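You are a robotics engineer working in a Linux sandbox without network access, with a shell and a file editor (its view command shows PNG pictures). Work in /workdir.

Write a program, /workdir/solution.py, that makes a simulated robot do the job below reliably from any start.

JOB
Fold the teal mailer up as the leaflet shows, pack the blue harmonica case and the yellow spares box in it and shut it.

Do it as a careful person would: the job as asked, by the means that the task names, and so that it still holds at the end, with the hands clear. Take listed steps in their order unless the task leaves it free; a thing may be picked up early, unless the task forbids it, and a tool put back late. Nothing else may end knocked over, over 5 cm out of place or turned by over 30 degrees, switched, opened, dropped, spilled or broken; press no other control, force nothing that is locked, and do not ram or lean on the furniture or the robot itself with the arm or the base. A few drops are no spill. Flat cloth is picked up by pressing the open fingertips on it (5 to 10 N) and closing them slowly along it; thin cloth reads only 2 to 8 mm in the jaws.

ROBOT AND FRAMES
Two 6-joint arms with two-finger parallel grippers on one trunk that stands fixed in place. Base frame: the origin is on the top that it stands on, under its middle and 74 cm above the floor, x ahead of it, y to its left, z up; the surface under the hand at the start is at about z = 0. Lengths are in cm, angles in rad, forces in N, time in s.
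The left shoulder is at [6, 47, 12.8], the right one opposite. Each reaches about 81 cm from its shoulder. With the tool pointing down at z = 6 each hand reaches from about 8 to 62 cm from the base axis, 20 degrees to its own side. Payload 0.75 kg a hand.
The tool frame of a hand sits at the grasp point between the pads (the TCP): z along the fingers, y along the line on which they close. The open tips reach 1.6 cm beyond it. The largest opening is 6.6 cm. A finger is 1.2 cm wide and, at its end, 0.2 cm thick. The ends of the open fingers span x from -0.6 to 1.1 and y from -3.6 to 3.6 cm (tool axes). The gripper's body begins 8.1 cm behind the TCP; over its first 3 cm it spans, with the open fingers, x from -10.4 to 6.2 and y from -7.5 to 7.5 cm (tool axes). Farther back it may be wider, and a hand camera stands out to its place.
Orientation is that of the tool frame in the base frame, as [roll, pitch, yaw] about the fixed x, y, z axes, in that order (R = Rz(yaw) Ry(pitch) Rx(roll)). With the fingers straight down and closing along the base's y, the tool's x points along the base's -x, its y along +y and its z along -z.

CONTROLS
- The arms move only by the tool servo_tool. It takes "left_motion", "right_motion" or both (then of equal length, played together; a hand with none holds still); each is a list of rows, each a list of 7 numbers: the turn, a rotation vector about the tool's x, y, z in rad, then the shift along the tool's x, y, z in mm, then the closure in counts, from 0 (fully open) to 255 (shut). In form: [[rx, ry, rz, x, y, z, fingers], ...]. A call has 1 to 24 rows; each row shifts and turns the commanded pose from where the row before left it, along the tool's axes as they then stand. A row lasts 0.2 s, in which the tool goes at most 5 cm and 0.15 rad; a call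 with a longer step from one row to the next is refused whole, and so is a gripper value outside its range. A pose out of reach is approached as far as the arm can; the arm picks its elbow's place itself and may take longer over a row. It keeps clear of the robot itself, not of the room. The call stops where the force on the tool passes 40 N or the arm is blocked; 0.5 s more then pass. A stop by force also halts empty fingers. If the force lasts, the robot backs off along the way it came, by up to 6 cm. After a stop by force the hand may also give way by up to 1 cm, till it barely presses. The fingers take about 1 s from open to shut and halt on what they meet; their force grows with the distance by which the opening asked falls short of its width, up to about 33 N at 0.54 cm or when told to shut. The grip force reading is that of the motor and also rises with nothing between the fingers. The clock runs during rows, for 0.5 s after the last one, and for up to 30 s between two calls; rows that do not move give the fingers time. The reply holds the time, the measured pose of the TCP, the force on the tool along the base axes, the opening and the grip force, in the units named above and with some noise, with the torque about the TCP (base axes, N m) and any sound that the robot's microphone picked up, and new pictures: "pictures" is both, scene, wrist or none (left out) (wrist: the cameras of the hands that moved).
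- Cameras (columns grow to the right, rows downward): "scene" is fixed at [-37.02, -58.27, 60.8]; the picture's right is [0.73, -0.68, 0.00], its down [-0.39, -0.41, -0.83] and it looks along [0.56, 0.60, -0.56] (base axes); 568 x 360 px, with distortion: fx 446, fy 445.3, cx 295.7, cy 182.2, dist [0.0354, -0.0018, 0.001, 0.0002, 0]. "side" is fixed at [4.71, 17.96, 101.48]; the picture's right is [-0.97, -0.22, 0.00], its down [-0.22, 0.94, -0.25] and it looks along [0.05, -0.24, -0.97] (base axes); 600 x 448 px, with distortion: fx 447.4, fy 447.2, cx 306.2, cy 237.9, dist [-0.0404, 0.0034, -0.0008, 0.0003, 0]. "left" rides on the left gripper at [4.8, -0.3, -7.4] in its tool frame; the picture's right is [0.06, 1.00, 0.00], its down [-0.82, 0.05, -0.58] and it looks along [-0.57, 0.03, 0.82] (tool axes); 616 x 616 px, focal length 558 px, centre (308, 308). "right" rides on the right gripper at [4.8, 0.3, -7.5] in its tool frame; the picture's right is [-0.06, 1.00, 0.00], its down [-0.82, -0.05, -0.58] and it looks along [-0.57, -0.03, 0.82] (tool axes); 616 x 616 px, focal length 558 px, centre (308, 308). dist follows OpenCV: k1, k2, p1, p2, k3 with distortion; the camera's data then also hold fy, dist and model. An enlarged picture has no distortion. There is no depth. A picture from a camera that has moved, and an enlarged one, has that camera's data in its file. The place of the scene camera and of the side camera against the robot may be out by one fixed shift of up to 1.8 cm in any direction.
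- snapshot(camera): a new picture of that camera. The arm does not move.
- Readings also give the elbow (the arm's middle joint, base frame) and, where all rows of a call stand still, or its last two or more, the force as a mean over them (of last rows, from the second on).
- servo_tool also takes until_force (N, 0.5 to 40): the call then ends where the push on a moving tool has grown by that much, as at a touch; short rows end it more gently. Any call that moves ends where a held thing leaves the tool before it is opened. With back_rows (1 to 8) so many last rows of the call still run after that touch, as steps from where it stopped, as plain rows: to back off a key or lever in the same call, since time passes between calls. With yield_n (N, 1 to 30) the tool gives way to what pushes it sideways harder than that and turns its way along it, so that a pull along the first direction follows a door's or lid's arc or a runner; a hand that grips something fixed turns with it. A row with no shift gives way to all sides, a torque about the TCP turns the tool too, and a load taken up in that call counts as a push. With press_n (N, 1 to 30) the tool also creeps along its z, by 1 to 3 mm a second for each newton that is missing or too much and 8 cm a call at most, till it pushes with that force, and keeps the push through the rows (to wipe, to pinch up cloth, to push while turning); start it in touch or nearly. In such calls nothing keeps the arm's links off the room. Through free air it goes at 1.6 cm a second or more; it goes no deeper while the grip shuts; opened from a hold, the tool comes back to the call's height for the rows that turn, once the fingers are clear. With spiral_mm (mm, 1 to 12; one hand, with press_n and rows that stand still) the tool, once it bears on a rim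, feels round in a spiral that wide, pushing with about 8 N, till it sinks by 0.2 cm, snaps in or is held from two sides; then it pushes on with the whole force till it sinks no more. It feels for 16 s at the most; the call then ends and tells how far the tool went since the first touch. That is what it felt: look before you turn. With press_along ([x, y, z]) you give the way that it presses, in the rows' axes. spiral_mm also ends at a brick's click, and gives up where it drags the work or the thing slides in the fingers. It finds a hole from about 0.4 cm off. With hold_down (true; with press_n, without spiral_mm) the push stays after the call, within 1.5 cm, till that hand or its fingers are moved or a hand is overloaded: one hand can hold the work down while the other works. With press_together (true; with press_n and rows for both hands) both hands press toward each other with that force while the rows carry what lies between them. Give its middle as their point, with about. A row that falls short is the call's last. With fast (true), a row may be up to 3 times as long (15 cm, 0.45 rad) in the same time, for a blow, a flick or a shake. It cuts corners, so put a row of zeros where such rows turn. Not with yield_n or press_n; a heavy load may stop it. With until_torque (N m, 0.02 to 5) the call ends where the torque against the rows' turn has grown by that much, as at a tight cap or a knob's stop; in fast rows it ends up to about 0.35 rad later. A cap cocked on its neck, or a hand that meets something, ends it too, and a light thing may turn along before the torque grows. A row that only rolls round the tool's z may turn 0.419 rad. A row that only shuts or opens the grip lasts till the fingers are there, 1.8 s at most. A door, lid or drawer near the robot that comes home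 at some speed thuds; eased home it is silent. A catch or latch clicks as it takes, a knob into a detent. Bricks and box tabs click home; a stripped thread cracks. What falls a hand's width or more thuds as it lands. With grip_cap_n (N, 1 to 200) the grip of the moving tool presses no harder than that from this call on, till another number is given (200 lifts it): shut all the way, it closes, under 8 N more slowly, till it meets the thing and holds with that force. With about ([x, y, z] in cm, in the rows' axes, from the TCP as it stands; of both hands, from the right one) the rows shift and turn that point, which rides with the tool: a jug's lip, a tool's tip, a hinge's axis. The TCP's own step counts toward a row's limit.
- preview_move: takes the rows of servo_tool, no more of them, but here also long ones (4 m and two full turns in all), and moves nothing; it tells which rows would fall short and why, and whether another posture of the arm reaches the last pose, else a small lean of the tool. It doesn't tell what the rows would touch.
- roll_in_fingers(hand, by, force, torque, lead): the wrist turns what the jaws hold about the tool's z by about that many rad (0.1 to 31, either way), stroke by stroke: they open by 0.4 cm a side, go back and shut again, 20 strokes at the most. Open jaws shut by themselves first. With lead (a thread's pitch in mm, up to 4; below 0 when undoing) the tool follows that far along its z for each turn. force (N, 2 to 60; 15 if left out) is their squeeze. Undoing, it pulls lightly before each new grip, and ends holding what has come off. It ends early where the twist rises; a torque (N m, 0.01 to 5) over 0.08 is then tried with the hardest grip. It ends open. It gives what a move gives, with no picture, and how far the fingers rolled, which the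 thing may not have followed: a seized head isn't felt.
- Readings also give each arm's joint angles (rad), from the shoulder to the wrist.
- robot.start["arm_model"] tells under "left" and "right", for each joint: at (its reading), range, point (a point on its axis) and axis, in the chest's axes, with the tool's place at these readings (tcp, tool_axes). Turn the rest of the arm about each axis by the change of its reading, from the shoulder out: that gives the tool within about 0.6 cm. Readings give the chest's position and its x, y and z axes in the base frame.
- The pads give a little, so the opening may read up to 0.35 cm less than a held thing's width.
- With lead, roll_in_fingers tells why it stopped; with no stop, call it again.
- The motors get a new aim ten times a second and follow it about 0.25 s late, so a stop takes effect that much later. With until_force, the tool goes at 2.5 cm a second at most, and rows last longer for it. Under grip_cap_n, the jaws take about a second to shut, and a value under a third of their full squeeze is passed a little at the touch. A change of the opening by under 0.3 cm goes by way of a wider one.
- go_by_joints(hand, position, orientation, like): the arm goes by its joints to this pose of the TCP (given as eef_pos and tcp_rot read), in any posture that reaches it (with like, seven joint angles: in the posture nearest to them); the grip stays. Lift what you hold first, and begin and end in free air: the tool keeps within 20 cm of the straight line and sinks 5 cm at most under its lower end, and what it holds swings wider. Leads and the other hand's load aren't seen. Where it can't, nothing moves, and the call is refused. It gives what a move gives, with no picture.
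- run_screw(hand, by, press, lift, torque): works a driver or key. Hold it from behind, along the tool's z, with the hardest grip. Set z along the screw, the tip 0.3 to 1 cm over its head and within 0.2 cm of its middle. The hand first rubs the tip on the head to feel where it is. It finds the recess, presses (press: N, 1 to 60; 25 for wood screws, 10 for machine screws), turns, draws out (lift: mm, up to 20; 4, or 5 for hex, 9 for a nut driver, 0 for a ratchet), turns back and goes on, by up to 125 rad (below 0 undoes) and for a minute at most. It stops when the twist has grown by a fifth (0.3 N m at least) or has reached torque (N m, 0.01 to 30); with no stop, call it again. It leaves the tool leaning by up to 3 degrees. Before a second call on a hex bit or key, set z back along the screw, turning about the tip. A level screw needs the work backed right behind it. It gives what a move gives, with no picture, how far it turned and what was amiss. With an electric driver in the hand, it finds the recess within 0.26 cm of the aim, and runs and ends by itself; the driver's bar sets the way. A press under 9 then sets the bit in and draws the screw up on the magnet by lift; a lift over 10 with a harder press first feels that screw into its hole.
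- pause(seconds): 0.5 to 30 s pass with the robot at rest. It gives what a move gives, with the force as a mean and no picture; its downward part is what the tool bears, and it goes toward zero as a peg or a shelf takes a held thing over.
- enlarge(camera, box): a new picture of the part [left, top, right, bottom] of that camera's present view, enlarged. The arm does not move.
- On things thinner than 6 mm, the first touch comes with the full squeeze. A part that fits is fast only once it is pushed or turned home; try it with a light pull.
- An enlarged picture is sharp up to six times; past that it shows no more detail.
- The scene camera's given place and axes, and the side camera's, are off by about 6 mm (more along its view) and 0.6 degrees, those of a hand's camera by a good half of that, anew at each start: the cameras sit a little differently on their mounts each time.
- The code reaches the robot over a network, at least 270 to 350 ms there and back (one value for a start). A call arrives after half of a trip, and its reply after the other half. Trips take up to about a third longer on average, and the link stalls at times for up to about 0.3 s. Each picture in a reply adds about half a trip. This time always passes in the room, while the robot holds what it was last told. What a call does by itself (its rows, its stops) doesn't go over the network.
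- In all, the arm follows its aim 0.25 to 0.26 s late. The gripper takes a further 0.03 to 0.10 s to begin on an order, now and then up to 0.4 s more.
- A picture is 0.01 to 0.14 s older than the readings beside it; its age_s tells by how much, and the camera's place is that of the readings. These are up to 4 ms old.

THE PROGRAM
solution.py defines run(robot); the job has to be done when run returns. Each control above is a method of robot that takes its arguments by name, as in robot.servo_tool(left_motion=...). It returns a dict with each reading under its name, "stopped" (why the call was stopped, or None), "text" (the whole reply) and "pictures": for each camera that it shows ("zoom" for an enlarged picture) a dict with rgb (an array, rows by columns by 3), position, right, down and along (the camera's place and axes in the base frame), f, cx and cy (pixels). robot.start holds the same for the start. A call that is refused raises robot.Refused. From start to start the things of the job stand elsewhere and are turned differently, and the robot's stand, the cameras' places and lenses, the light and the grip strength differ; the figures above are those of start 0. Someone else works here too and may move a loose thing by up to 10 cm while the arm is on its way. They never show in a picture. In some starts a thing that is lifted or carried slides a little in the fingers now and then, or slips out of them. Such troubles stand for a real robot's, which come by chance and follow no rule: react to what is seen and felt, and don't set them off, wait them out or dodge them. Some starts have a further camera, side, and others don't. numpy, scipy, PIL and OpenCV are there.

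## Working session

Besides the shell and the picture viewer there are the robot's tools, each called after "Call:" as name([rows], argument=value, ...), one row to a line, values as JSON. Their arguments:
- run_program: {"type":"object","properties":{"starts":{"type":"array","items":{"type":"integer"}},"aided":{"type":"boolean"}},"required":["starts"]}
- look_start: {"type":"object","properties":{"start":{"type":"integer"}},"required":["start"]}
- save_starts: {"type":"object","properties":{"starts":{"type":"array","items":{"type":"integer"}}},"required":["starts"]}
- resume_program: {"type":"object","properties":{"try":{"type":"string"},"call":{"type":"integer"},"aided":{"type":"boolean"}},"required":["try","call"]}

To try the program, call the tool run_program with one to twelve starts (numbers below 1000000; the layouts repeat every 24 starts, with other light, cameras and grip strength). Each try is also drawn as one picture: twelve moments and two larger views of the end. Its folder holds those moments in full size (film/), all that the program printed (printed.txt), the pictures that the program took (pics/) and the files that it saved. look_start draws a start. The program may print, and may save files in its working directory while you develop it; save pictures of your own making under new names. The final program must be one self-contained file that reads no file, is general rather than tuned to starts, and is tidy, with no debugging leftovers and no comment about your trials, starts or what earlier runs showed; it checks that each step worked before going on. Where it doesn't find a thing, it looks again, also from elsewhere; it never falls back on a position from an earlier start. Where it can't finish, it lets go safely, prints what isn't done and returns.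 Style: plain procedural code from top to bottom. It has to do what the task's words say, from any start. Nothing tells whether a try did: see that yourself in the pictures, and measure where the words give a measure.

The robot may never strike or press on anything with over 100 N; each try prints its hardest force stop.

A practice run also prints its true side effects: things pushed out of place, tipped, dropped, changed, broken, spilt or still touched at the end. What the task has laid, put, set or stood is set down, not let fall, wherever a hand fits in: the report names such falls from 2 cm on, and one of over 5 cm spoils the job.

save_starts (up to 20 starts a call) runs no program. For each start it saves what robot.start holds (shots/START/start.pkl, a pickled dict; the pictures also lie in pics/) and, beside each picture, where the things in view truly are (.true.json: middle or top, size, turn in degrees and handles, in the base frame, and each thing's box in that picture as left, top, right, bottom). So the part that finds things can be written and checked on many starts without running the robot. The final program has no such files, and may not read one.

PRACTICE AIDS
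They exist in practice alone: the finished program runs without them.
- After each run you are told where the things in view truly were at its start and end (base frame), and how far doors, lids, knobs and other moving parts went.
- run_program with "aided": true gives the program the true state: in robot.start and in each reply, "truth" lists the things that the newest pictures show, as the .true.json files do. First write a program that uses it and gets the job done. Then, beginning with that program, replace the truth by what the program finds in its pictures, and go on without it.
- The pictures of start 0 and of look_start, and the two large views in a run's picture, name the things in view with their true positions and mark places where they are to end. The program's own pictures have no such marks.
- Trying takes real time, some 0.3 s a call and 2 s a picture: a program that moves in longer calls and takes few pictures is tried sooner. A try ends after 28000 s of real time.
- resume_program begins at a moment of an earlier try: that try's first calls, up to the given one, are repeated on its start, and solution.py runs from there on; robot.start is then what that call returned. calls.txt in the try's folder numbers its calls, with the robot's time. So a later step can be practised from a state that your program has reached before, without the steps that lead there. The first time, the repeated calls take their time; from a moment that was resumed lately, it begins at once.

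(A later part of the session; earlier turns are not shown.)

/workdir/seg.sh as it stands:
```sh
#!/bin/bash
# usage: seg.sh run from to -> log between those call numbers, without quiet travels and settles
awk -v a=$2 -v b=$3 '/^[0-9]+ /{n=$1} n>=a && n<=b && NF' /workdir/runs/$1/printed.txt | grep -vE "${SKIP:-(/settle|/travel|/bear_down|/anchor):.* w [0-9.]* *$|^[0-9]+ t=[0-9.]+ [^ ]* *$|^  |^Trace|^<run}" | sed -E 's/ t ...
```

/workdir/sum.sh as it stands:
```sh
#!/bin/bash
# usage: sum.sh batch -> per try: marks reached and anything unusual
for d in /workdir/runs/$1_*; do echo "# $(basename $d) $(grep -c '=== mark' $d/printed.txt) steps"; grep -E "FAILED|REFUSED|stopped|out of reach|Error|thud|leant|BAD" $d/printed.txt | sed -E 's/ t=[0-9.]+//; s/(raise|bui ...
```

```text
truly, at the start (base frame, cm): teal mailer middle [10.3, -16.6, 0.2], turned -100.0 degrees; blue harmonica case middle [13.0, 24.1, 1.8], turned 1.0 degrees; teal mailer inside top [10.7, -16.7, 0.3], turned -100.0 degrees; yellow spares box middle [13.1, 16.9, 1.3], turned 1.0 degrees; teal mailer left lid wing middle [30.4, -8.0, 0.2], turned to 0.0 degrees (shut 90.0, open 0.0); teal mailer left back ear middle [21.5, -5.8, 0.2], turned to 0.0 degrees (shut 90.0, open 0.0); red patch lead middle [41.2, 24.2, 0.3]; teal mailer left inner wall middle [14.0, 5.0, 0.2], turned to 0.0 degrees (shut 90.0, open 0.0); teal mailer lid middle [28.5, -19.8, 0.2], turned to -0.0 degrees (shut 90.0, open 0.0); red plug middle [50.9, 21.9, 0.6], turned -90.0 degrees; teal mailer left wall top middle [13.4, 1.1, 0.2], turned to 0.0 degrees (shut 90.0, open 0.0); teal mailer tuck flap middle [37.1, -21.3, 0.2], turned to -0.0 degrees (shut 90.0, open 0.0); teal mailer back wall middle [19.5, -18.2, 0.2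], turned to -0.0 degrees (shut 90.0, open 0.0); teal mailer right lid wing middle [26.4, -31.5, 0.2], turned to 0.0 degrees (shut 90.0, open 0.0); teal mailer left outer wall middle [12.7, -2.8, 0.2], turned to -0.0 degrees (shut 90.0, open 0.0); red plug middle [50.9, 26.4, 0.6], turned -90.0 degrees
truly, at the end (base frame, cm): teal mailer middle [24.7, -2.7, 0.2], turned -90.0 degrees; blue harmonica case middle [23.5, -2.7, 1.7], turned 90.0 degrees; teal mailer inside top [25.1, -2.7, 0.3], turned -90.0 degrees; yellow spares box middle [27.7, -2.4, 1.2], turned 90.0 degrees; teal mailer left wall top middle [24.7, 7.3, 7.5], turned to 84.9 degrees (shut 90.0, open 0.0); teal mailer left outer wall middle [24.7, 7.7, 3.8], turned to 89.6 degrees (shut 90.0, open 0.0); teal mailer left lid wing middle [25.2, 6.6, 4.5], turned to 89.2 degrees (shut 90.0, open 0.0); teal mailer left back ear middle [27.9, 7.3, 3.7], turned to 89.5 degrees (shut 90.0, open 0.0); teal mailer left inner wall middle [24.7, 7.0, 3.9], turned to 94.5 degrees (shut 90.0, open 0.0); teal mailer left front ear middle [21.5, 7.3, 3.7], turned to 89.5 degrees (shut 90.0, open 0.0); goods tray middle [13.0, 20.5, 0.6], turned -89.0 degrees; red patch lead middle [41.2, 24.2, 0.3]; teal mailer lid middle [25.0, -2.7, 7.2], turned to 94.1 degrees (shut 90.0, open 0.0); trackball ball middle [24.1, -56.1, 3.1], turned 92.0 degrees; small white dish middle [24.1, -56.1, 1.0], turned -88.0 degrees; teal mailer back wall middle [30.4, -2.7, 3.8], turned to 88.3 degrees (shut 90.0, open 0.0)
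truly, parts that move: teal mailer left lid wing turns from 90 (shut) to 0 (open) degrees: 0 at the start, -11.1 to 105 on the way, 89.2 at the end; teal mailer left back ear turns from 90 (shut) to 0 (open) degrees: 0 at the start, -43.2 to 143.7 on the way, 89.5 at the end; teal mailer left inner wall turns from 90 (shut) to 0 (open) degrees: 0 at the start, 0 to 109.9 on the way, 94.5 at the end; teal mailer lid turns from 90 (shut) to 0 (open) degrees: -0 at the start, -0.4 to 94.2 on the way, 94.1 at the end; teal mailer left wall top turns from 90 (shut) to 0 (open) degrees: 0 at the start, 0 to 97.4 on the way, 84.9 at the end; teal mailer tuck flap turns from 90 (shut) to 0 (open) degrees: -0 at the start, -0 to 114.8 on the way, 85.3 at the end; teal mailer back wall turns from 90 (shut) to 0 (open) degrees: -0 at the start, -0 to 148.8 on the way, 88.3 at the end; teal mailer right lid wing turns from 90 (shut) to 0 (open) degrees: 0 at the start, 0 to 105.7 on the way, 89.2 at the end

start 85: the program ran to its end; ended at 908 s after 432 calls; force stops 0; side effects: none; picture: runs/059_start85/film.png
truly, at the start (base frame, cm): teal mailer middle [7.1, -17.5, 0.2], turned -111.0 degrees; blue harmonica case middle [12.1, 22.8, 1.8], turned -104.0 degrees; teal mailer inside top [7.5, -17.6, 0.3], turned -111.0 degrees; yellow spares box middle [5.1, 24.6, 1.3], turned -104.0 degrees; teal mailer tuck flap middle [32.6, -27.1, 0.2], turned to -0.0 degrees (shut 90.0, open 0.0); teal mailer lid middle [24.4, -24.0, 0.2], turned to -0.0 degrees (shut 90.0, open 0.0); mailer leaflet middle [54.2, -3.6, 13.3], turned -73.0 degrees; teal mailer left lid wing middle [28.6, -12.9, 0.2], turned to 0.0 degrees (shut 90.0, open 0.0); teal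 mailer left inner wall middle [14.9, 3.0, 0.2], turned to 0.0 degrees (shut 90.0, open 0.0); red patch lead middle [41.2, 24.2, 0.3]; teal mailer right lid wing middle [20.1, -35.2, 0.2], turned to 0.0 degrees (shut 90.0, open 0.0); teal mailer left back ear middle [20.2, -9.0, 0.2], turned to 0.0 degrees (shut 90.0, open 0.0); teal mailer left wall top middle [13.5, -0.7, 0.2], turned to 0.0 degrees (shut 90.0, open 0.0); teal mailer back wall middle [15.9, -20.8, 0.2], turned to -0.0 degrees (shut 90.0, open 0.0); red plug middle [50.9, 21.8, 0.6], turned -90.0 degrees; teal mailer left outer wall middle [12.1, -4.4, 0.2], turned to -0.0 degrees (shut 90.0, open 0.0)
truly, at the end (base frame, cm): teal mailer middle [23.8, -3.3, 0.2], turned -90.0 degrees; blue harmonica case middle [22.6, -2.9, 1.7], turned -91.0 degrees; teal mailer inside top [24.2, -3.3, 0.3], turned -90.0 degrees; yellow spares box middle [27.3, -3.1, 1.2], turned -90.0 degrees; teal mailer left wall top middle [23.7, 6.7, 7.5], turned to 85.5 degrees (shut 90.0, open 0.0); teal mailer left outer wall middle [23.7, 7.0, 3.8], turned to 89.6 degrees (shut 90.0, open 0.0); teal mailer left lid wing middle [23.9, 5.9, 4.5], turned to 89.2 degrees (shut 90.0, open 0.0); teal mailer left back ear middle [26.8, 6.7, 3.6], turned to 89.5 degrees (shut 90.0, open 0.0); teal mailer left inner wall middle [23.7, 6.3, 3.9], turned to 93.9 degrees (shut 90.0, open 0.0); teal mailer left front ear middle [20.5, 6.7, 3.7], turned to 89.5 degrees (shut 90.0, open 0.0); trackball ball middle [24.8, -53.0, 3.1], turned 118.0 degrees; small white dish middle [24.8, -53.0, 1.0], turned -62.0 degrees; red patch lead middle [41.2, 24.2, 0.3]; teal mailer lid middle [23.8, -3.3, 7.2], turned to 91.5 degrees (shut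 90.0, open 0.0); goods tray middle [8.6, 23.7, 0.6], turned 166.0 degrees; teal mailer right wall top middle [23.9, -13.3, 7.5], turned to 85.3 degrees (shut 90.0, open 0.0)
truly, parts that move: teal mailer tuck flap turns from 90 (shut) to 0 (open) degrees: -0 at the start, -0 to 112.9 on the way, 88.1 at the end; teal mailer lid turns from 90 (shut) to 0 (open) degrees: -0 at the start, -2.5 to 91.6 on the way, 91.5 at the end; teal mailer left lid wing turns from 90 (shut) to 0 (open) degrees: 0 at the start, -11.6 to 108.3 on the way, 89.2 at the end; teal mailer left inner wall turns from 90 (shut) to 0 (open) degrees: 0 at the start, 0 to 109 on the way, 93.9 at the end; teal mailer right lid wing turns from 90 (shut) to 0 (open) degrees: 0 at the start, -1.3 to 105.2 on the way, 89.2 at the end; teal mailer left back ear turns from 90 (shut) to 0 (open) degrees: 0 at the start, -45.5 to 142.9 on the way, 89.5 at the end; teal mailer left wall top turns from 90 (shut) to 0 (open) degrees: 0 at the start, -0.1 to 98.1 on the way, 85.5 at the end; teal mailer back wall turns from 90 (shut) to 0 (open) degrees: -0 at the start, -0.1 to 151.2 on the way, 90.9 at the end

start 87: the program ran to its end; ended at 918 s after 429 calls; force stops 0; side effects: none; picture: runs/059_start87/film.png
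truly, at the start (base frame, cm): teal mailer middle [9.0, -19.5, 0.2], turned -88.0 degrees; blue harmonica case middle [7.5, 22.0, 1.8], turned -180.0 degrees; teal mailer inside top [9.4, -19.5, 0.3], turned -88.0 degrees; yellow spares box middle [7.5, 29.2, 1.3], turned -180.0 degrees; teal mailer tuck flap middle [36.2, -18.5, 0.2], turned to -0.0 degrees (shut 90.0, open 0.0); teal mailer lid middle [27.4, -18.8, 0.2], turned to -0.0 degrees (shut 90.0, open 0.0); teal mailer left lid wing middle [26.9, -6.9, 0.2], turned to 0.0 degrees (shut 90.0, open 0.0); teal mailer right lid wing middle [27.9, -30.7, 0.2], turned to 0.0 degrees (shut 90.0, open 0.0); red patch lead middle [41.2, 24.2, 0.3]; mailer leaflet middle [56.0, -12.9, 13.3], turned -81.0 degrees; teal mailer back wall middle [18.3, -19.2, 0.2], turned to -0.0 degrees (shut 90.0, open 0.0); teal mailer right back ear middle [18.6, -31.7, 0.2], turned to 0.0 degrees (shut 90.0, open 0.0); teal mailer left back ear middle [17.7, -6.7, 0.2], turned to 0.0 degrees (shut 90.0, open 0.0); red plug middle [50.9, 21.9, 0.6], turned -90.0 degrees; red plug middle [50.9, 26.4, 0.6], turned -90.0 degrees; teal mailer left inner wall middle [8.1, 2.3, 0.2], turned to 0.0 degrees (shut 90.0, open 0.0)
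truly, at the end (base frame, cm): teal mailer middle [24.9, -2.6, 0.2], turned -90.0 degrees; blue harmonica case middle [23.7, -2.5, 1.7], turned -91.0 degrees; teal mailer inside top [25.3, -2.6, 0.3], turned -90.0 degrees; yellow spares box middle [28.4, -2.4, 1.2], turned -90.0 degrees; teal mailer left wall top middle [24.9, 7.4, 7.5], turned to 83.1 degrees (shut 90.0, open 0.0); teal mailer left outer wall middle [24.9, 7.7, 3.8], turned to 89.7 degrees (shut 90.0, open 0.0); teal mailer left lid wing middle [25.4, 6.6, 4.5], turned to 89.2 degrees (shut 90.0, open 0.0); teal mailer left back ear middle [28.1, 7.4, 3.7], turned to 89.5 degrees (shut 90.0, open 0.0); teal mailer left inner wall middle [24.9, 7.0, 3.9], turned to 96.3 degrees (shut 90.0, open 0.0); teal mailer left front ear middle [21.7, 7.4, 3.7], turned to 89.5 degrees (shut 90.0, open 0.0); red patch lead middle [41.2, 24.2, 0.3]; teal mailer lid middle [25.2, -2.6, 7.2], turned to 93.7 degrees (shut 90.0, open 0.0); trackball ball middle [28.7, -56.8, 3.1], turned 87.0 degrees; teal mailer back wall middle [30.6, -2.6, 3.8], turned to 88.8 degrees (shut 90.0, open 0.0); small white dish middle [28.7, -56.8, 1.0], turned -93.0 degrees; teal mailer right wall top middle [24.9, -12.6, 7.5], turned to 84.5 degrees (shut 90.0, open 0.0)
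truly, parts that move: teal mailer tuck flap turns from 90 (shut) to 0 (open) degrees: -0 at the start, -0 to 108.5 on the way, 85.8 at the end; teal mailer lid turns from 90 (shut) to 0 (open) degrees: -0 at the start, -1.5 to 94 on the way, 93.7 at the end; teal mailer left lid wing turns from 90 (shut) to 0 (open) degrees: 0 at the start, -11.8 to 105.7 on the way, 89.2 at the end; teal mailer right lid wing turns from 90 (shut) to 0 (open) degrees: 0 at the start, -1.1 to 107.4 on the way, 89.2 at the end; teal mailer back wall turns from 90 (shut) to 0 (open) degrees: -0 at the start, -0 to 149.4 on the way, 88.8 at the end; teal mailer right back ear turns from 90 (shut) to 0 (open) degrees: 0 at the start, -33.3 to 144.5 on the way, 89.5 at the end; teal mailer left back ear turns from 90 (shut) to 0 (open) degrees: 0 at the start, -43.7 to 141.4 on the way, 89.5 at the end; teal mailer left inner wall turns from 90 (shut) to 0 (open) degrees: 0 at the start, 0 to 109.6 on the way, 96.3 at the end

start 92: the program ran to its end; ended at 949 s after 478 calls; force stops 0; side effects: none; picture: runs/059_start92/film.png
truly, at the start (base frame, cm): teal mailer middle [5.5, -19.9, 0.2], turned -76.0 degrees; blue harmonica case middle [4.7, 17.6, 1.8], turned -180.0 degrees; teal mailer inside top [5.9, -19.8, 0.3], turned -76.0 degrees; yellow spares box middle [4.6, 24.8, 1.3], turned -180.0 degrees; teal mailer left lid wing middle [20.5, -4.0, 0.2], turned to 0.0 degrees (shut 90.0, open 0.0); teal mailer tuck flap middle [32.0, -13.4, 0.2], turned to -0.0 degrees (shut 90.0, open 0.0); teal mailer lid middle [23.4, -15.5, 0.2], turned to -0.0 degrees (shut 90.0, open 0.0); teal mailer left back ear middle [11.4, -5.6, 0.2], turned to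 0.0 degrees (shut 90.0, open 0.0); mailer leaflet middle [50.4, -14.3, 13.3], turned -96.0 degrees; teal mailer back wall middle [14.6, -17.7, 0.2], turned to -0.0 degrees (shut 90.0, open 0.0); teal mailer right lid wing middle [26.2, -27.1, 0.2], turned to 0.0 degrees (shut 90.0, open 0.0); trackball ball middle [22.6, -56.3, 3.1], turned 62.0 degrees; blue patch lead middle [36.2, -55.1, 0.3]; teal mailer right back ear middle [17.4, -29.9, 0.2], turned to 0.0 degrees (shut 90.0, open 0.0); red patch lead middle [36.2, 24.2, 0.3]; blue plug middle [45.9, -52.8, 0.6], turned -90.0 degrees
truly, at the end (base frame, cm): teal mailer middle [23.5, -3.0, 0.2], turned -90.0 degrees; blue harmonica case middle [22.4, -2.9, 1.7], turned -91.0 degrees; yellow spares box middle [27.1, -2.7, 1.2], turned -90.0 degrees; teal mailer left wall top middle [23.5, 7.0, 7.5], turned to 83.5 degrees (shut 90.0, open 0.0); teal mailer left outer wall middle [23.5, 7.4, 3.8], turned to 89.7 degrees (shut 90.0, open 0.0); teal mailer left back ear middle [26.6, 7.0, 3.6], turned to 89.5 degrees (shut 90.0, open 0.0); teal mailer left lid wing middle [23.8, 6.2, 4.5], turned to 89.2 degrees (shut 90.0, open 0.0); teal mailer left inner wall middle [23.5, 6.7, 3.9], turned to 95.9 degrees (shut 90.0, open 0.0); teal mailer left front ear middle [20.4, 7.0, 3.7], turned to 89.5 degrees (shut 90.0, open 0.0); red patch lead middle [36.2, 24.2, 0.3]; trackball ball middle [22.6, -56.3, 3.1], turned 62.0 degrees; teal mailer lid middle [23.6, -3.0, 7.2], turned to 91.8 degrees (shut 90.0, open 0.0); red plug middle [45.9, 21.8, 0.6], turned -90.0 degrees; teal mailer right wall top middle [23.6, -13.0, 7.5], turned to 89.1 degrees (shut 90.0, open 0.0); small white dish middle [22.6, -56.3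, 1.0], turned -118.0 degrees; red plug middle [45.9, 26.4, 0.6], turned -90.0 degrees
truly, parts that move: teal mailer left lid wing turns from 90 (shut) to 0 (open) degrees: 0 at the start, -12.4 to 105.3 on the way, 89.2 at the end; teal mailer tuck flap turns from 90 (shut) to 0 (open) degrees: -0 at the start, -1.2 to 106.3 on the way, 87.8 at the end; teal mailer lid turns from 90 (shut) to 0 (open) degrees: -0 at the start, -3.5 to 93.6 on the way, 91.8 at the end; teal mailer left back ear turns from 90 (shut) to 0 (open) degrees: 0 at the start, -42.2 to 142.1 on the way, 89.5 at the end; teal mailer back wall turns from 90 (shut) to 0 (open) degrees: -0 at the start, -0 to 149.4 on the way, 90.6 at the end; teal mailer right lid wing turns from 90 (shut) to 0 (open) degrees: 0 at the start, -1.5 to 107.9 on the way, 89.2 at the end; teal mailer right back ear turns from 90 (shut) to 0 (open) degrees: 0 at the start, -31.8 to 146.5 on the way, 89.5 at the end; teal mailer right inner wall turns from 90 (shut) to 0 (open) degrees: 0 at the start, 0 to 109.3 on the way, 90.3 at the end

start 93: the program ran to its end; ended at 992 s after 464 calls; force stops 0; side effects: none; picture: runs/059_start93/film.png
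truly, at the start (base frame, cm): teal mailer middle [11.9, -18.1, 0.2], turned -79.0 degrees; blue harmonica case middle [8.6, 22.3, 1.8], turned 177.0 degrees; teal mailer inside top [12.3, -18.0, 0.3], turned -79.0 degrees; yellow spares box middle [9.0, 29.5, 1.3], turned 177.0 degrees; teal mailer lid middle [30.0, -14.6, 0.2], turned to -0.0 degrees (shut 90.0, open 0.0); teal mailer back wall middle [21.1, -16.3, 0.2], turned to -0.0 degrees (shut 90.0, open 0.0); teal mailer left lid wing middle [27.7, -2.9, 0.2], turned to 0.0 degrees (shut 90.0, open 0.0); teal mailer left back ear middle [18.5, -4.1, 0.2], turned to 0.0 degrees (shut 90.0, open 0.0); teal mailer tuck flap middle [38.6, -12.9, 0.2], turned to -0.0 degrees (shut 90.0, open 0.0); teal mailer right lid wing middle [32.3, -26.3, 0.2], turned to 0.0 degrees (shut 90.0, open 0.0); teal mailer right back ear middle [23.3, -28.6, 0.2], turned to 0.0 degrees (shut 90.0, open 0.0); red patch lead middle [41.2, 24.2, 0.3]; teal mailer left outer wall middle [9.2, -4.4, 0.2], turned to -0.0 degrees (shut 90.0, open 0.0); teal mailer left wall top middle [8.5, -0.5, 0.2], turned to 0.0 degrees (shut 90.0, open 0.0); red plug middle [50.9, 21.8, 0.6], turned -90.0 degrees; teal mailer right outer wall middle [14.6, -31.9, 0.2], turned to -0.0 degrees (shut 90.0, open 0.0)
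truly, at the end (base frame, cm): teal mailer middle [23.8, -2.5, 0.2], turned -89.0 degrees; blue harmonica case middle [22.7, -2.3, 1.7], turned 89.0 degrees; teal mailer inside top [24.2, -2.5, 0.3], turned -89.0 degrees; yellow spares box middle [27.4, -2.2, 1.2], turned 91.0 degrees; teal mailer left wall top middle [23.6, 7.5, 7.5], turned to 86.3 degrees (shut 90.0, open 0.0); teal mailer left outer wall middle [23.6, 7.8, 3.8], turned to 89.6 degrees (shut 90.0, open 0.0); teal mailer left lid wing middle [23.9, 6.7, 4.5], turned to 89.2 degrees (shut 90.0, open 0.0); teal mailer left back ear middle [26.7, 7.5, 3.6], turned to 89.5 degrees (shut 90.0, open 0.0); teal mailer left inner wall middle [23.6, 7.1, 3.9], turned to 93.1 degrees (shut 90.0, open 0.0); teal mailer left front ear middle [20.1, 7.4, 3.9], turned to 89.5 degrees (shut 90.0, open 0.0); trackball ball middle [24.1, -55.3, 3.1], turned 109.0 degrees; red patch lead middle [41.2, 24.2, 0.3]; teal mailer lid middle [23.9, -2.5, 7.2], turned to 91.5 degrees (shut 90.0, open 0.0); small white dish middle [24.1, -55.3, 1.0], turned -71.0 degrees; goods tray middle [8.8, 25.9, 0.6], turned 87.0 degrees; teal mailer back wall middle [29.4, -2.4, 3.8], turned to 90.8 degrees (shut 90.0, open 0.0)
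truly, parts that move: teal mailer lid turns from 90 (shut) to 0 (open) degrees: -0 at the start, -2 to 93.3 on the way, 91.5 at the end; teal mailer back wall turns from 90 (shut) to 0 (open) degrees: -0 at the start, -0 to 148.7 on the way, 90.8 at the end; teal mailer left lid wing turns from 90 (shut) to 0 (open) degrees: 0 at the start, -8.3 to 108.2 on the way, 89.2 at the end; teal mailer left back ear turns from 90 (shut) to 0 (open) degrees: 0 at the start, -43.1 to 144.7 on the way, 89.5 at the end; teal mailer tuck flap turns from 90 (shut) to 0 (open) degrees: -0 at the start, -0 to 111.1 on the way, 88 at the end; teal mailer right lid wing turns from 90 (shut) to 0 (open) degrees: 0 at the start, -0.9 to 105.8 on the way, 89.2 at the end; teal mailer right back ear turns from 90 (shut) to 0 (open) degrees: 0 at the start, -30 to 145.4 on the way, 89.5 at the end; teal mailer left outer wall turns from 90 (shut) to 0 (open) degrees: -0 at the start, -0.1 to 90.3 on the way, 89.6 at the end

start 94: the program ran to its end; ended at 963 s after 469 calls; force stops 0; side effects: none; picture: runs/059_start94/film.png
truly, at the start (base frame, cm): teal mailer middle [2.3, -19.6, 0.2], turned -67.0 degrees; blue harmonica case middle [6.5, 27.7, 1.8], turned -61.0 degrees; teal mailer inside top [2.7, -19.5, 0.3], turned -67.0 degrees; yellow spares box middle [0.1, 24.3, 1.3], turned -61.0 degrees; red t-shirt middle [34.7, 43.3, 4.8], its own corners (two of the hem, then the upper outer ends) [[34.0, 52.7, 0.7], [36.7, 42.3, 0.6], [21.8, 51.3, 1.6], [40.7, 50.2, 0.5]], the middle of its top edge [31.5, 32.2, 0.8], 12% lying open; white tub middle [32.5, 42.5, 4.3], turned -90.0 degrees; blue plug middle [45.9, -52.8, 0.6], turned -90.0 degrees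; blue patch lead middle [36.2, -55.1, 0.3]; blue plug middle [45.9, -57.4, 0.6], turned -90.0 degrees; trackball ball middle [22.4, -55.5, 3.1], turned 96.0 degrees; small white dish middle [22.4, -55.5, 1.0], turned -84.0 degrees; red plug middle [45.9, 26.4, 0.6], turned -90.0 degrees; red patch lead middle [36.2, 24.2, 0.3]; green t-shirt middle [31.9, -73.9, 5.0], its own corners (two of the hem, then the upper outer ends) [[27.6, -83.7, 0.6], [29.5, -80.5, 0.5], [35.9, -83.5, 3.4], [34.4, -83.5, 0.8]], the middle of its top edge [34.0, -68.0, 8.3], 13% lying open; red plug middle [45.9, 21.8, 0.6], turned -90.0 degrees; white tub middle [32.5, -73.5, 4.3], turned -90.0 degrees
truly, at the end (base frame, cm): teal mailer middle [24.9, -2.7, 0.2], turned -89.0 degrees; blue harmonica case middle [23.9, -2.3, 1.7], turned -89.0 degrees; teal mailer inside top [25.3, -2.7, 0.3], turned -89.0 degrees; yellow spares box middle [28.4, -2.6, 1.2], turned -89.0 degrees; teal mailer left wall top middle [24.8, 7.3, 7.5], turned to 83.9 degrees (shut 90.0, open 0.0); teal mailer left outer wall middle [24.8, 7.6, 3.8], turned to 89.7 degrees (shut 90.0, open 0.0); teal mailer left lid wing middle [25.0, 6.5, 4.5], turned to 89.2 degrees (shut 90.0, open 0.0); teal mailer left back ear middle [27.8, 7.3, 3.6], turned to 89.5 degrees (shut 90.0, open 0.0); teal mailer left inner wall middle [24.8, 6.9, 3.9], turned to 95.5 degrees (shut 90.0, open 0.0); teal mailer left front ear middle [21.6, 7.2, 3.7], turned to 89.5 degrees (shut 90.0, open 0.0); red patch lead middle [36.2, 24.2, 0.3]; trackball ball middle [22.4, -55.5, 3.1], turned 96.0 degrees; teal mailer lid middle [24.9, -2.7, 7.2], turned to 91.7 degrees (shut 90.0, open 0.0); red plug middle [45.9, 21.8, 0.6], turned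 -90.0 degrees; small white dish middle [22.4, -55.5, 1.0], turned -84.0 degrees; teal mailer back wall middle [30.5, -2.7, 3.8], turned to 90.7 degrees (shut 90.0, open 0.0)
truly, parts that move: teal mailer left lid wing turns from 90 (shut) to 0 (open) degrees: 0 at the start, -9.9 to 105.8 on the way, 89.2 at the end; teal mailer right lid wing turns from 90 (shut) to 0 (open) degrees: 0 at the start, -1.6 to 105.7 on the way, 89.2 at the end; teal mailer right back ear turns from 90 (shut) to 0 (open) degrees: 0 at the start, -27.8 to 140.2 on the way, 89.5 at the end; teal mailer right inner wall turns from 90 (shut) to 0 (open) degrees: 0 at the start, 0 to 109.5 on the way, 95.9 at the end; teal mailer right wall top turns from 90 (shut) to 0 (open) degrees: 0 at the start, -0.4 to 92.8 on the way, 83.5 at the end; teal mailer right outer wall turns from 90 (shut) to 0 (open) degrees: -0 at the start, -5.6 to 90.2 on the way, 89.7 at the end; teal mailer back wall turns from 90 (shut) to 0 (open) degrees: -0 at the start, -0 to 148.1 on the way, 90.7 at the end; teal mailer front wall turns from 90 (shut) to 0 (open) degrees: 0 at the start, 0 to 150.5 on the way, 89.4 at the end
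```

```bash
cd /workdir; ./sum.sh 059
```

```text
# 059_start72 11 steps
124 travel:478 right hand out of reach,  (row 13: the arm would meet the robot's body; short by 0.4 cm and 0.0 rad)
126 raise_front_wall:963 right hand out of reach,  (row 2: the arm would meet the robot's body; short by 0.7 cm and 0.0 rad)
# 059_start75 11 steps
420 shut_lid/press_lid_home:1425 >> L:65 T:108 stopped in row 12 (left hand): the held thing left the tool
# 059_start76 11 steps
184 roll_side/roll_over:1088 >> LT:99 LI:46 stopped in row 12 (left hand): the held thing left the tool
# 059_start77 11 steps
447 shut_lid/press_lid_home:1425 >> L:66 T:105 stopped in row 12 (left hand): the held thing left the tool
# 059_start78 11 steps
113 pin/travel:478 right hand out of reach,  (row 9: the arm would meet the robot's body; short by 1.0 cm and 0.0 rad)
115 pin:827 right hand out of reach,  (row 1: the arm would meet the robot's body; short by 0.6 cm and 0.017 rad)
119 pin/bear_down:346 right hand out of reach,  (row 1: the arm would meet the robot's body; short by 0.4 cm and 0.017 rad)
152 travel:478 right hand out of reach,  (row 11: the arm would meet the robot's body; short by 1.1 cm and 0.0 rad)
155 travel:478 right hand out of reach,  (row 1: the arm would meet the robot's body; short by 2.7 cm and 0.0 rad)
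158 raise_front_wall:963 right hand out of reach,  (row 1: the arm would meet the robot's body; short by 1.4 cm and 0.0 rad)
# 059_start81 3 steps
89 pin:827 stopped in row 3 (right hand): force 40 N
103 slide:833 >> place:24.2 -18.0 -6.0 stopped in row 6 (right hand): force 40 N
FAILED the front wall does not stay up
# 059_start84 11 steps
# 059_start85 11 steps
# 059_start87 11 steps
# 059_start92 11 steps
155 travel:478 right hand out of reach,  (row 13: the arm would meet the robot's body; short by 0.6 cm and 0.0 rad)
157 raise_front_wall:963 right hand out of reach,  (row 2: the arm would meet the robot's body; short by 0.5 cm and 0.0 rad)
# 059_start93 11 steps
211 roll_side/roll_over:1088 >> LT:98 LI:47 place:23.1 -17.5 -2.0 stopped in row 12 (left hand): the held thing left the tool
# 059_start94 11 steps
```

```bash
cd /workdir && ls && wc -l src/*.py && ./seg.sh 059_start81 60 172
```

```text
base.py
brief.sh
dev
dry.py
last.sh
mark.py
mk.sh
mont.py
old
pic.py
pics
runs
seg.sh
shots
solution.py
src
start0
sum.sh
v
   76 src/a_geom.py
   69 src/b_card.py
  229 src/c_arm.py
  107 src/d_way.py
  262 src/e_see.py
   72 src/f_start.py
  339 src/g_hold.py
  149 src/h_pack.py
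  137 src/i_lid.py
   34 src/z_run.py
 1474 total
SEE45 raise_back_wall:911 [9.3 -17.0 -3.8] d -0.0 -0.0 0.1 err -0.3 0.1 0.2 fit 172 174
66 pry:853 | l 9.0 12.6 1.5 e 0 0 -1 F 1 -4 6 w 6.60 
67 pry:855 | l 9.0 12.0 0.5 e 0 2 -2 F -6 23 6 w 6.60 
68 pry:856 | l 9.1 12.5 0.4 e 1 1 -1 F 3 -9 4 w 5.29 
69 pry:860 | l 9.1 10.8 4.8 e 1 1 4 F -2 12 10 w 3.38 >> LBE:61 
70 pry:861 | l 9.1 10.3 4.9 e 1 -2 -2 F -4 21 -1 w 6.60 >> LBE:29 
71 pick_up_flap:868 | l 9.1 13.5 2.9 e 1 -2 1 F 2 -2 5 w 6.60 
73 pick_up_flap:871 | l 8.9 10.4 3.5 e -1 -1 1 F -1 5 5 w 3.52 >> LBE:54 
74 pick_up_flap:872 | l 9.2 11.6 2.6 e 2 -0 1 F 12 -15 0 w 0.18 
77 raise_back_wall:916 | l 5.4 11.9 4.2 e 1 -1 2 F 4 -16 -1 w 0.18 >> B:62 LBE:45 
78 raise_back_wall:919 | l 7.2 12.6 3.5 e 1 -2 4 F -11 9 6 w 0.21 | r -9.5 -19.9 13.1 e 0 -1 1 F 4 1 -9 w 6.58 >> LBE:12 place:25.1 -16.7 -7.0 
79 raise_back_wall:921 | l 3.4 11.6 3.9 e 1 -2 6 F 4 -8 9 w 0.23 >> B:141 LBE:-41 RBE:-7 place:24.0 -17.8 -7.0 
SEE61 raise_back_wall:923 [23.6 -17.7 -7.8] d -0.9 -0.3 -2.8 err -0.0 -0.1 1.2 fit 109 143 B=142/143 LBE=-37/-41 RBE=0/-14
83 travel:478 | r 1.5 -4.3 5.7 e 1 -3 -3 F -8 -7 1 w 0.00 >> RBE:-16 place:23.6 -17.6 -9.0 
84 raise_back_wall:928 | r 0.8 -3.8 3.4 e 4 1 8 F 3 -6 20 w 0.00 >> B:145 
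86 raise_back_wall:930 | r 1.1 -4.1 6.9 e -1 -1 1 F 0 2 -10 w 0.00 >> RBE:-25 
89 pin:827 | r 0.9 -17.2 0.6 e -1 1 1 F 0 -1 3 w 0.05 stopped in row 3 (right hand): force 40 N
94 raise_back_wall:935 | l 4.8 11.7 3.9 e -3 -3 -1 F -11 13 0 w 0.30 >> B:118 LBE:-32 RBE:-12 
95 raise_back_wall:936 | l 5.3 12.0 3.7 e -6 -4 -1 F -3 -6 3 w 0.37 >> B:102 LBE:-18 
96 raise_back_wall:938 | l 7.6 16.4 6.4 e 2 -0 -3 F 11 -14 -5 w 3.98 >> B:86 LBE:-12 
SEE76 raise_back_wall:940 [23.2 -17.5 -9.8] d -0.4 0.2 -2.0 err -0.3 0.0 -0.8 fit 173 223 B=86/86 L=-0/nan LBE=-6/-12 RBE=-4/-12
=== mark raise_back_wall at call 99
101 pin:827 | l 0.1 13.3 0.7 e 1 -2 2 F -5 10 15 w 6.58 
103 slide:833 | l 0.5 11.9 0.7 e 0 7 2 F -0 -2 0 w 6.58 | r 4.5 -17.5 0.6 e -30 12 0 F 14 -3 3 w 0.05 >> place:24.2 -18.0 -6.0 stopped in row 6 (right hand): force 40 N
SEE82 slide:835 [23.9 -18.0 -5.9] d -1.6 2.0 -5.9 err -0.3 0.0 0.1 fit 142 166 RBE=-5/-12
110 pry:853 | r -10.7 8.5 1.6 e -4 -1 -1 F -1 3 6 w 6.55 
113 pry:855 | r -10.1 8.3 0.6 e -6 -3 -0 F -9 -13 15 w 6.60 
114 pry:856 | r -11.0 8.4 0.4 e -9 -2 -1 F -7 -3 18 w 4.51 
115 pry:860 | r -8.1 8.5 5.8 e -3 -1 -3 F -1 3 -9 w 0.85 >> B:82 place:25.1 -18.0 -6.0 
116 pry:861 | r -7.8 8.5 6.4 e -3 -1 -3 F 1 0 -8 w 5.45 
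SEE93 raise_front_wall:969 [24.8 -17.9 -5.7] d 0.8 0.1 0.2 err -0.3 0.1 0.3 fit 129 144 F=3/1 B=82/82 L=0/-0
121 pry:853 | r -10.5 8.6 1.6 e -2 0 -1 F -1 2 6 w 6.58 
122 pry:855 | r -10.4 8.7 0.6 e -9 1 -0 F -10 -17 14 w 6.60 
123 pry:856 | r -10.8 8.7 0.5 e -7 1 -0 F -6 -6 17 w 5.06 
124 pry:860 | r -7.9 8.8 5.8 e -1 2 -2 F 0 7 -4 w 1.52 >> place:25.9 -18.0 -6.0 
125 pry:861 | r -7.6 8.8 6.4 e -1 2 -4 F -1 1 -9 w 6.60 
SEE100 raise_front_wall:969 [25.5 -17.9 -5.8] d 0.7 -0.0 -0.0 err -0.4 0.1 0.2 fit 128 143 F=3/1 B=81/82 L=0/-0
130 pry:853 | r -10.3 8.7 1.5 e -0 1 -2 F -0 2 6 w 6.60 
131 pry:855 | r -10.4 8.7 0.6 e -9 1 -0 F -10 -13 12 w 6.60 
132 pry:856 | r -10.7 8.7 0.5 e -6 1 -0 F -4 -9 9 w 4.78 
133 pry:860 | r -7.7 8.9 6.1 e 0 3 -0 F 2 2 -8 w 0.00 >> place:26.7 -18.1 -6.0 
134 pry:861 | r -7.5 8.9 6.7 e -0 3 -1 F 0 4 -9 w 6.35 
SEE107 raise_front_wall:969 [26.3 -17.9 -6.1] d 0.8 -0.1 -0.3 err -0.4 0.2 -0.1 fit 138 154 F=2/1 B=80/80 L=0/-0
139 pry:853 | r -10.4 8.9 1.7 e -1 3 1 F 0 2 6 w 6.60 
141 pry:855 | r -10.0 8.8 0.6 e -5 2 -0 F -6 -11 2 w 6.60 
142 pry:856 | r -10.3 8.9 0.4 e -2 3 -1 F -3 -4 6 w 4.37 >> place:27.2 -18.1 -6.0 
143 pry:860 | r -7.8 9.0 6.0 e 0 4 -0 F 0 9 -5 w 0.53 >> place:28.1 -17.7 -3.0 
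144 pry:861 | r -7.4 8.9 6.6 e 1 3 -2 F 0 1 -9 w 6.35 
SEE115 raise_front_wall:969 [27.8 -17.6 -3.5] d 1.4 0.4 2.6 err -0.3 0.1 -0.5 fit 137 156 F=2/-0 B=79/80 L=-0/-0
149 pry:853 | r -10.2 9.0 1.7 e 1 4 0 F 1 2 6 w 6.60 
151 pry:855 | r -9.9 8.9 0.6 e -4 3 -0 F -9 -17 11 w 6.60 
152 pry:856 | r -10.5 9.1 0.4 e -4 5 -1 F -2 4 14 w 4.30 >> place:28.5 -17.7 -4.0 
153 pry:860 | r -7.9 9.0 6.1 e -1 4 0 F 1 4 -6 w 0.00 >> B:79 place:29.4 -17.8 -3.0 
154 pry:861 | r -7.4 9.0 6.7 e 0 4 -1 F 1 4 -7 w 6.14 
SEE123 raise_front_wall:969 [29.0 -17.7 -3.3] d 1.2 -0.1 0.2 err -0.4 0.1 -0.3 fit 128 150 F=2/0 B=78/79 L=1/-0
159 pry:853 | r -10.3 9.0 1.7 e -0 4 1 F 1 1 7 w 6.60 
162 pry:855 | r -10.0 8.9 0.6 e -5 3 -0 F -5 -8 11 w 6.60 
163 pry:856 | r -10.6 9.0 0.4 e -5 4 -1 F -2 4 8 w 3.75 >> place:29.9 -17.8 -3.0 
164 pry:858 | r -10.6 8.7 1.0 e -0 1 -1 F 2 5 -8 w 6.60 
SEE131 raise_front_wall:969 [29.8 -17.7 -3.4] d 0.8 -0.0 -0.1 err -0.3 0.1 -0.4 fit 120 146 F=-0/0 B=79/79 L=-1/-0
FAILED the front wall does not stay up
169 let_go:1461 | l -4.8 15.8 4.6 e 0 -3 -2 F 7 -12 -6 w 6.58 
170 let_go:1461 | r -12.4 8.7 7.1 e 0 1 0 F 1 1 -9 w 6.60 
```

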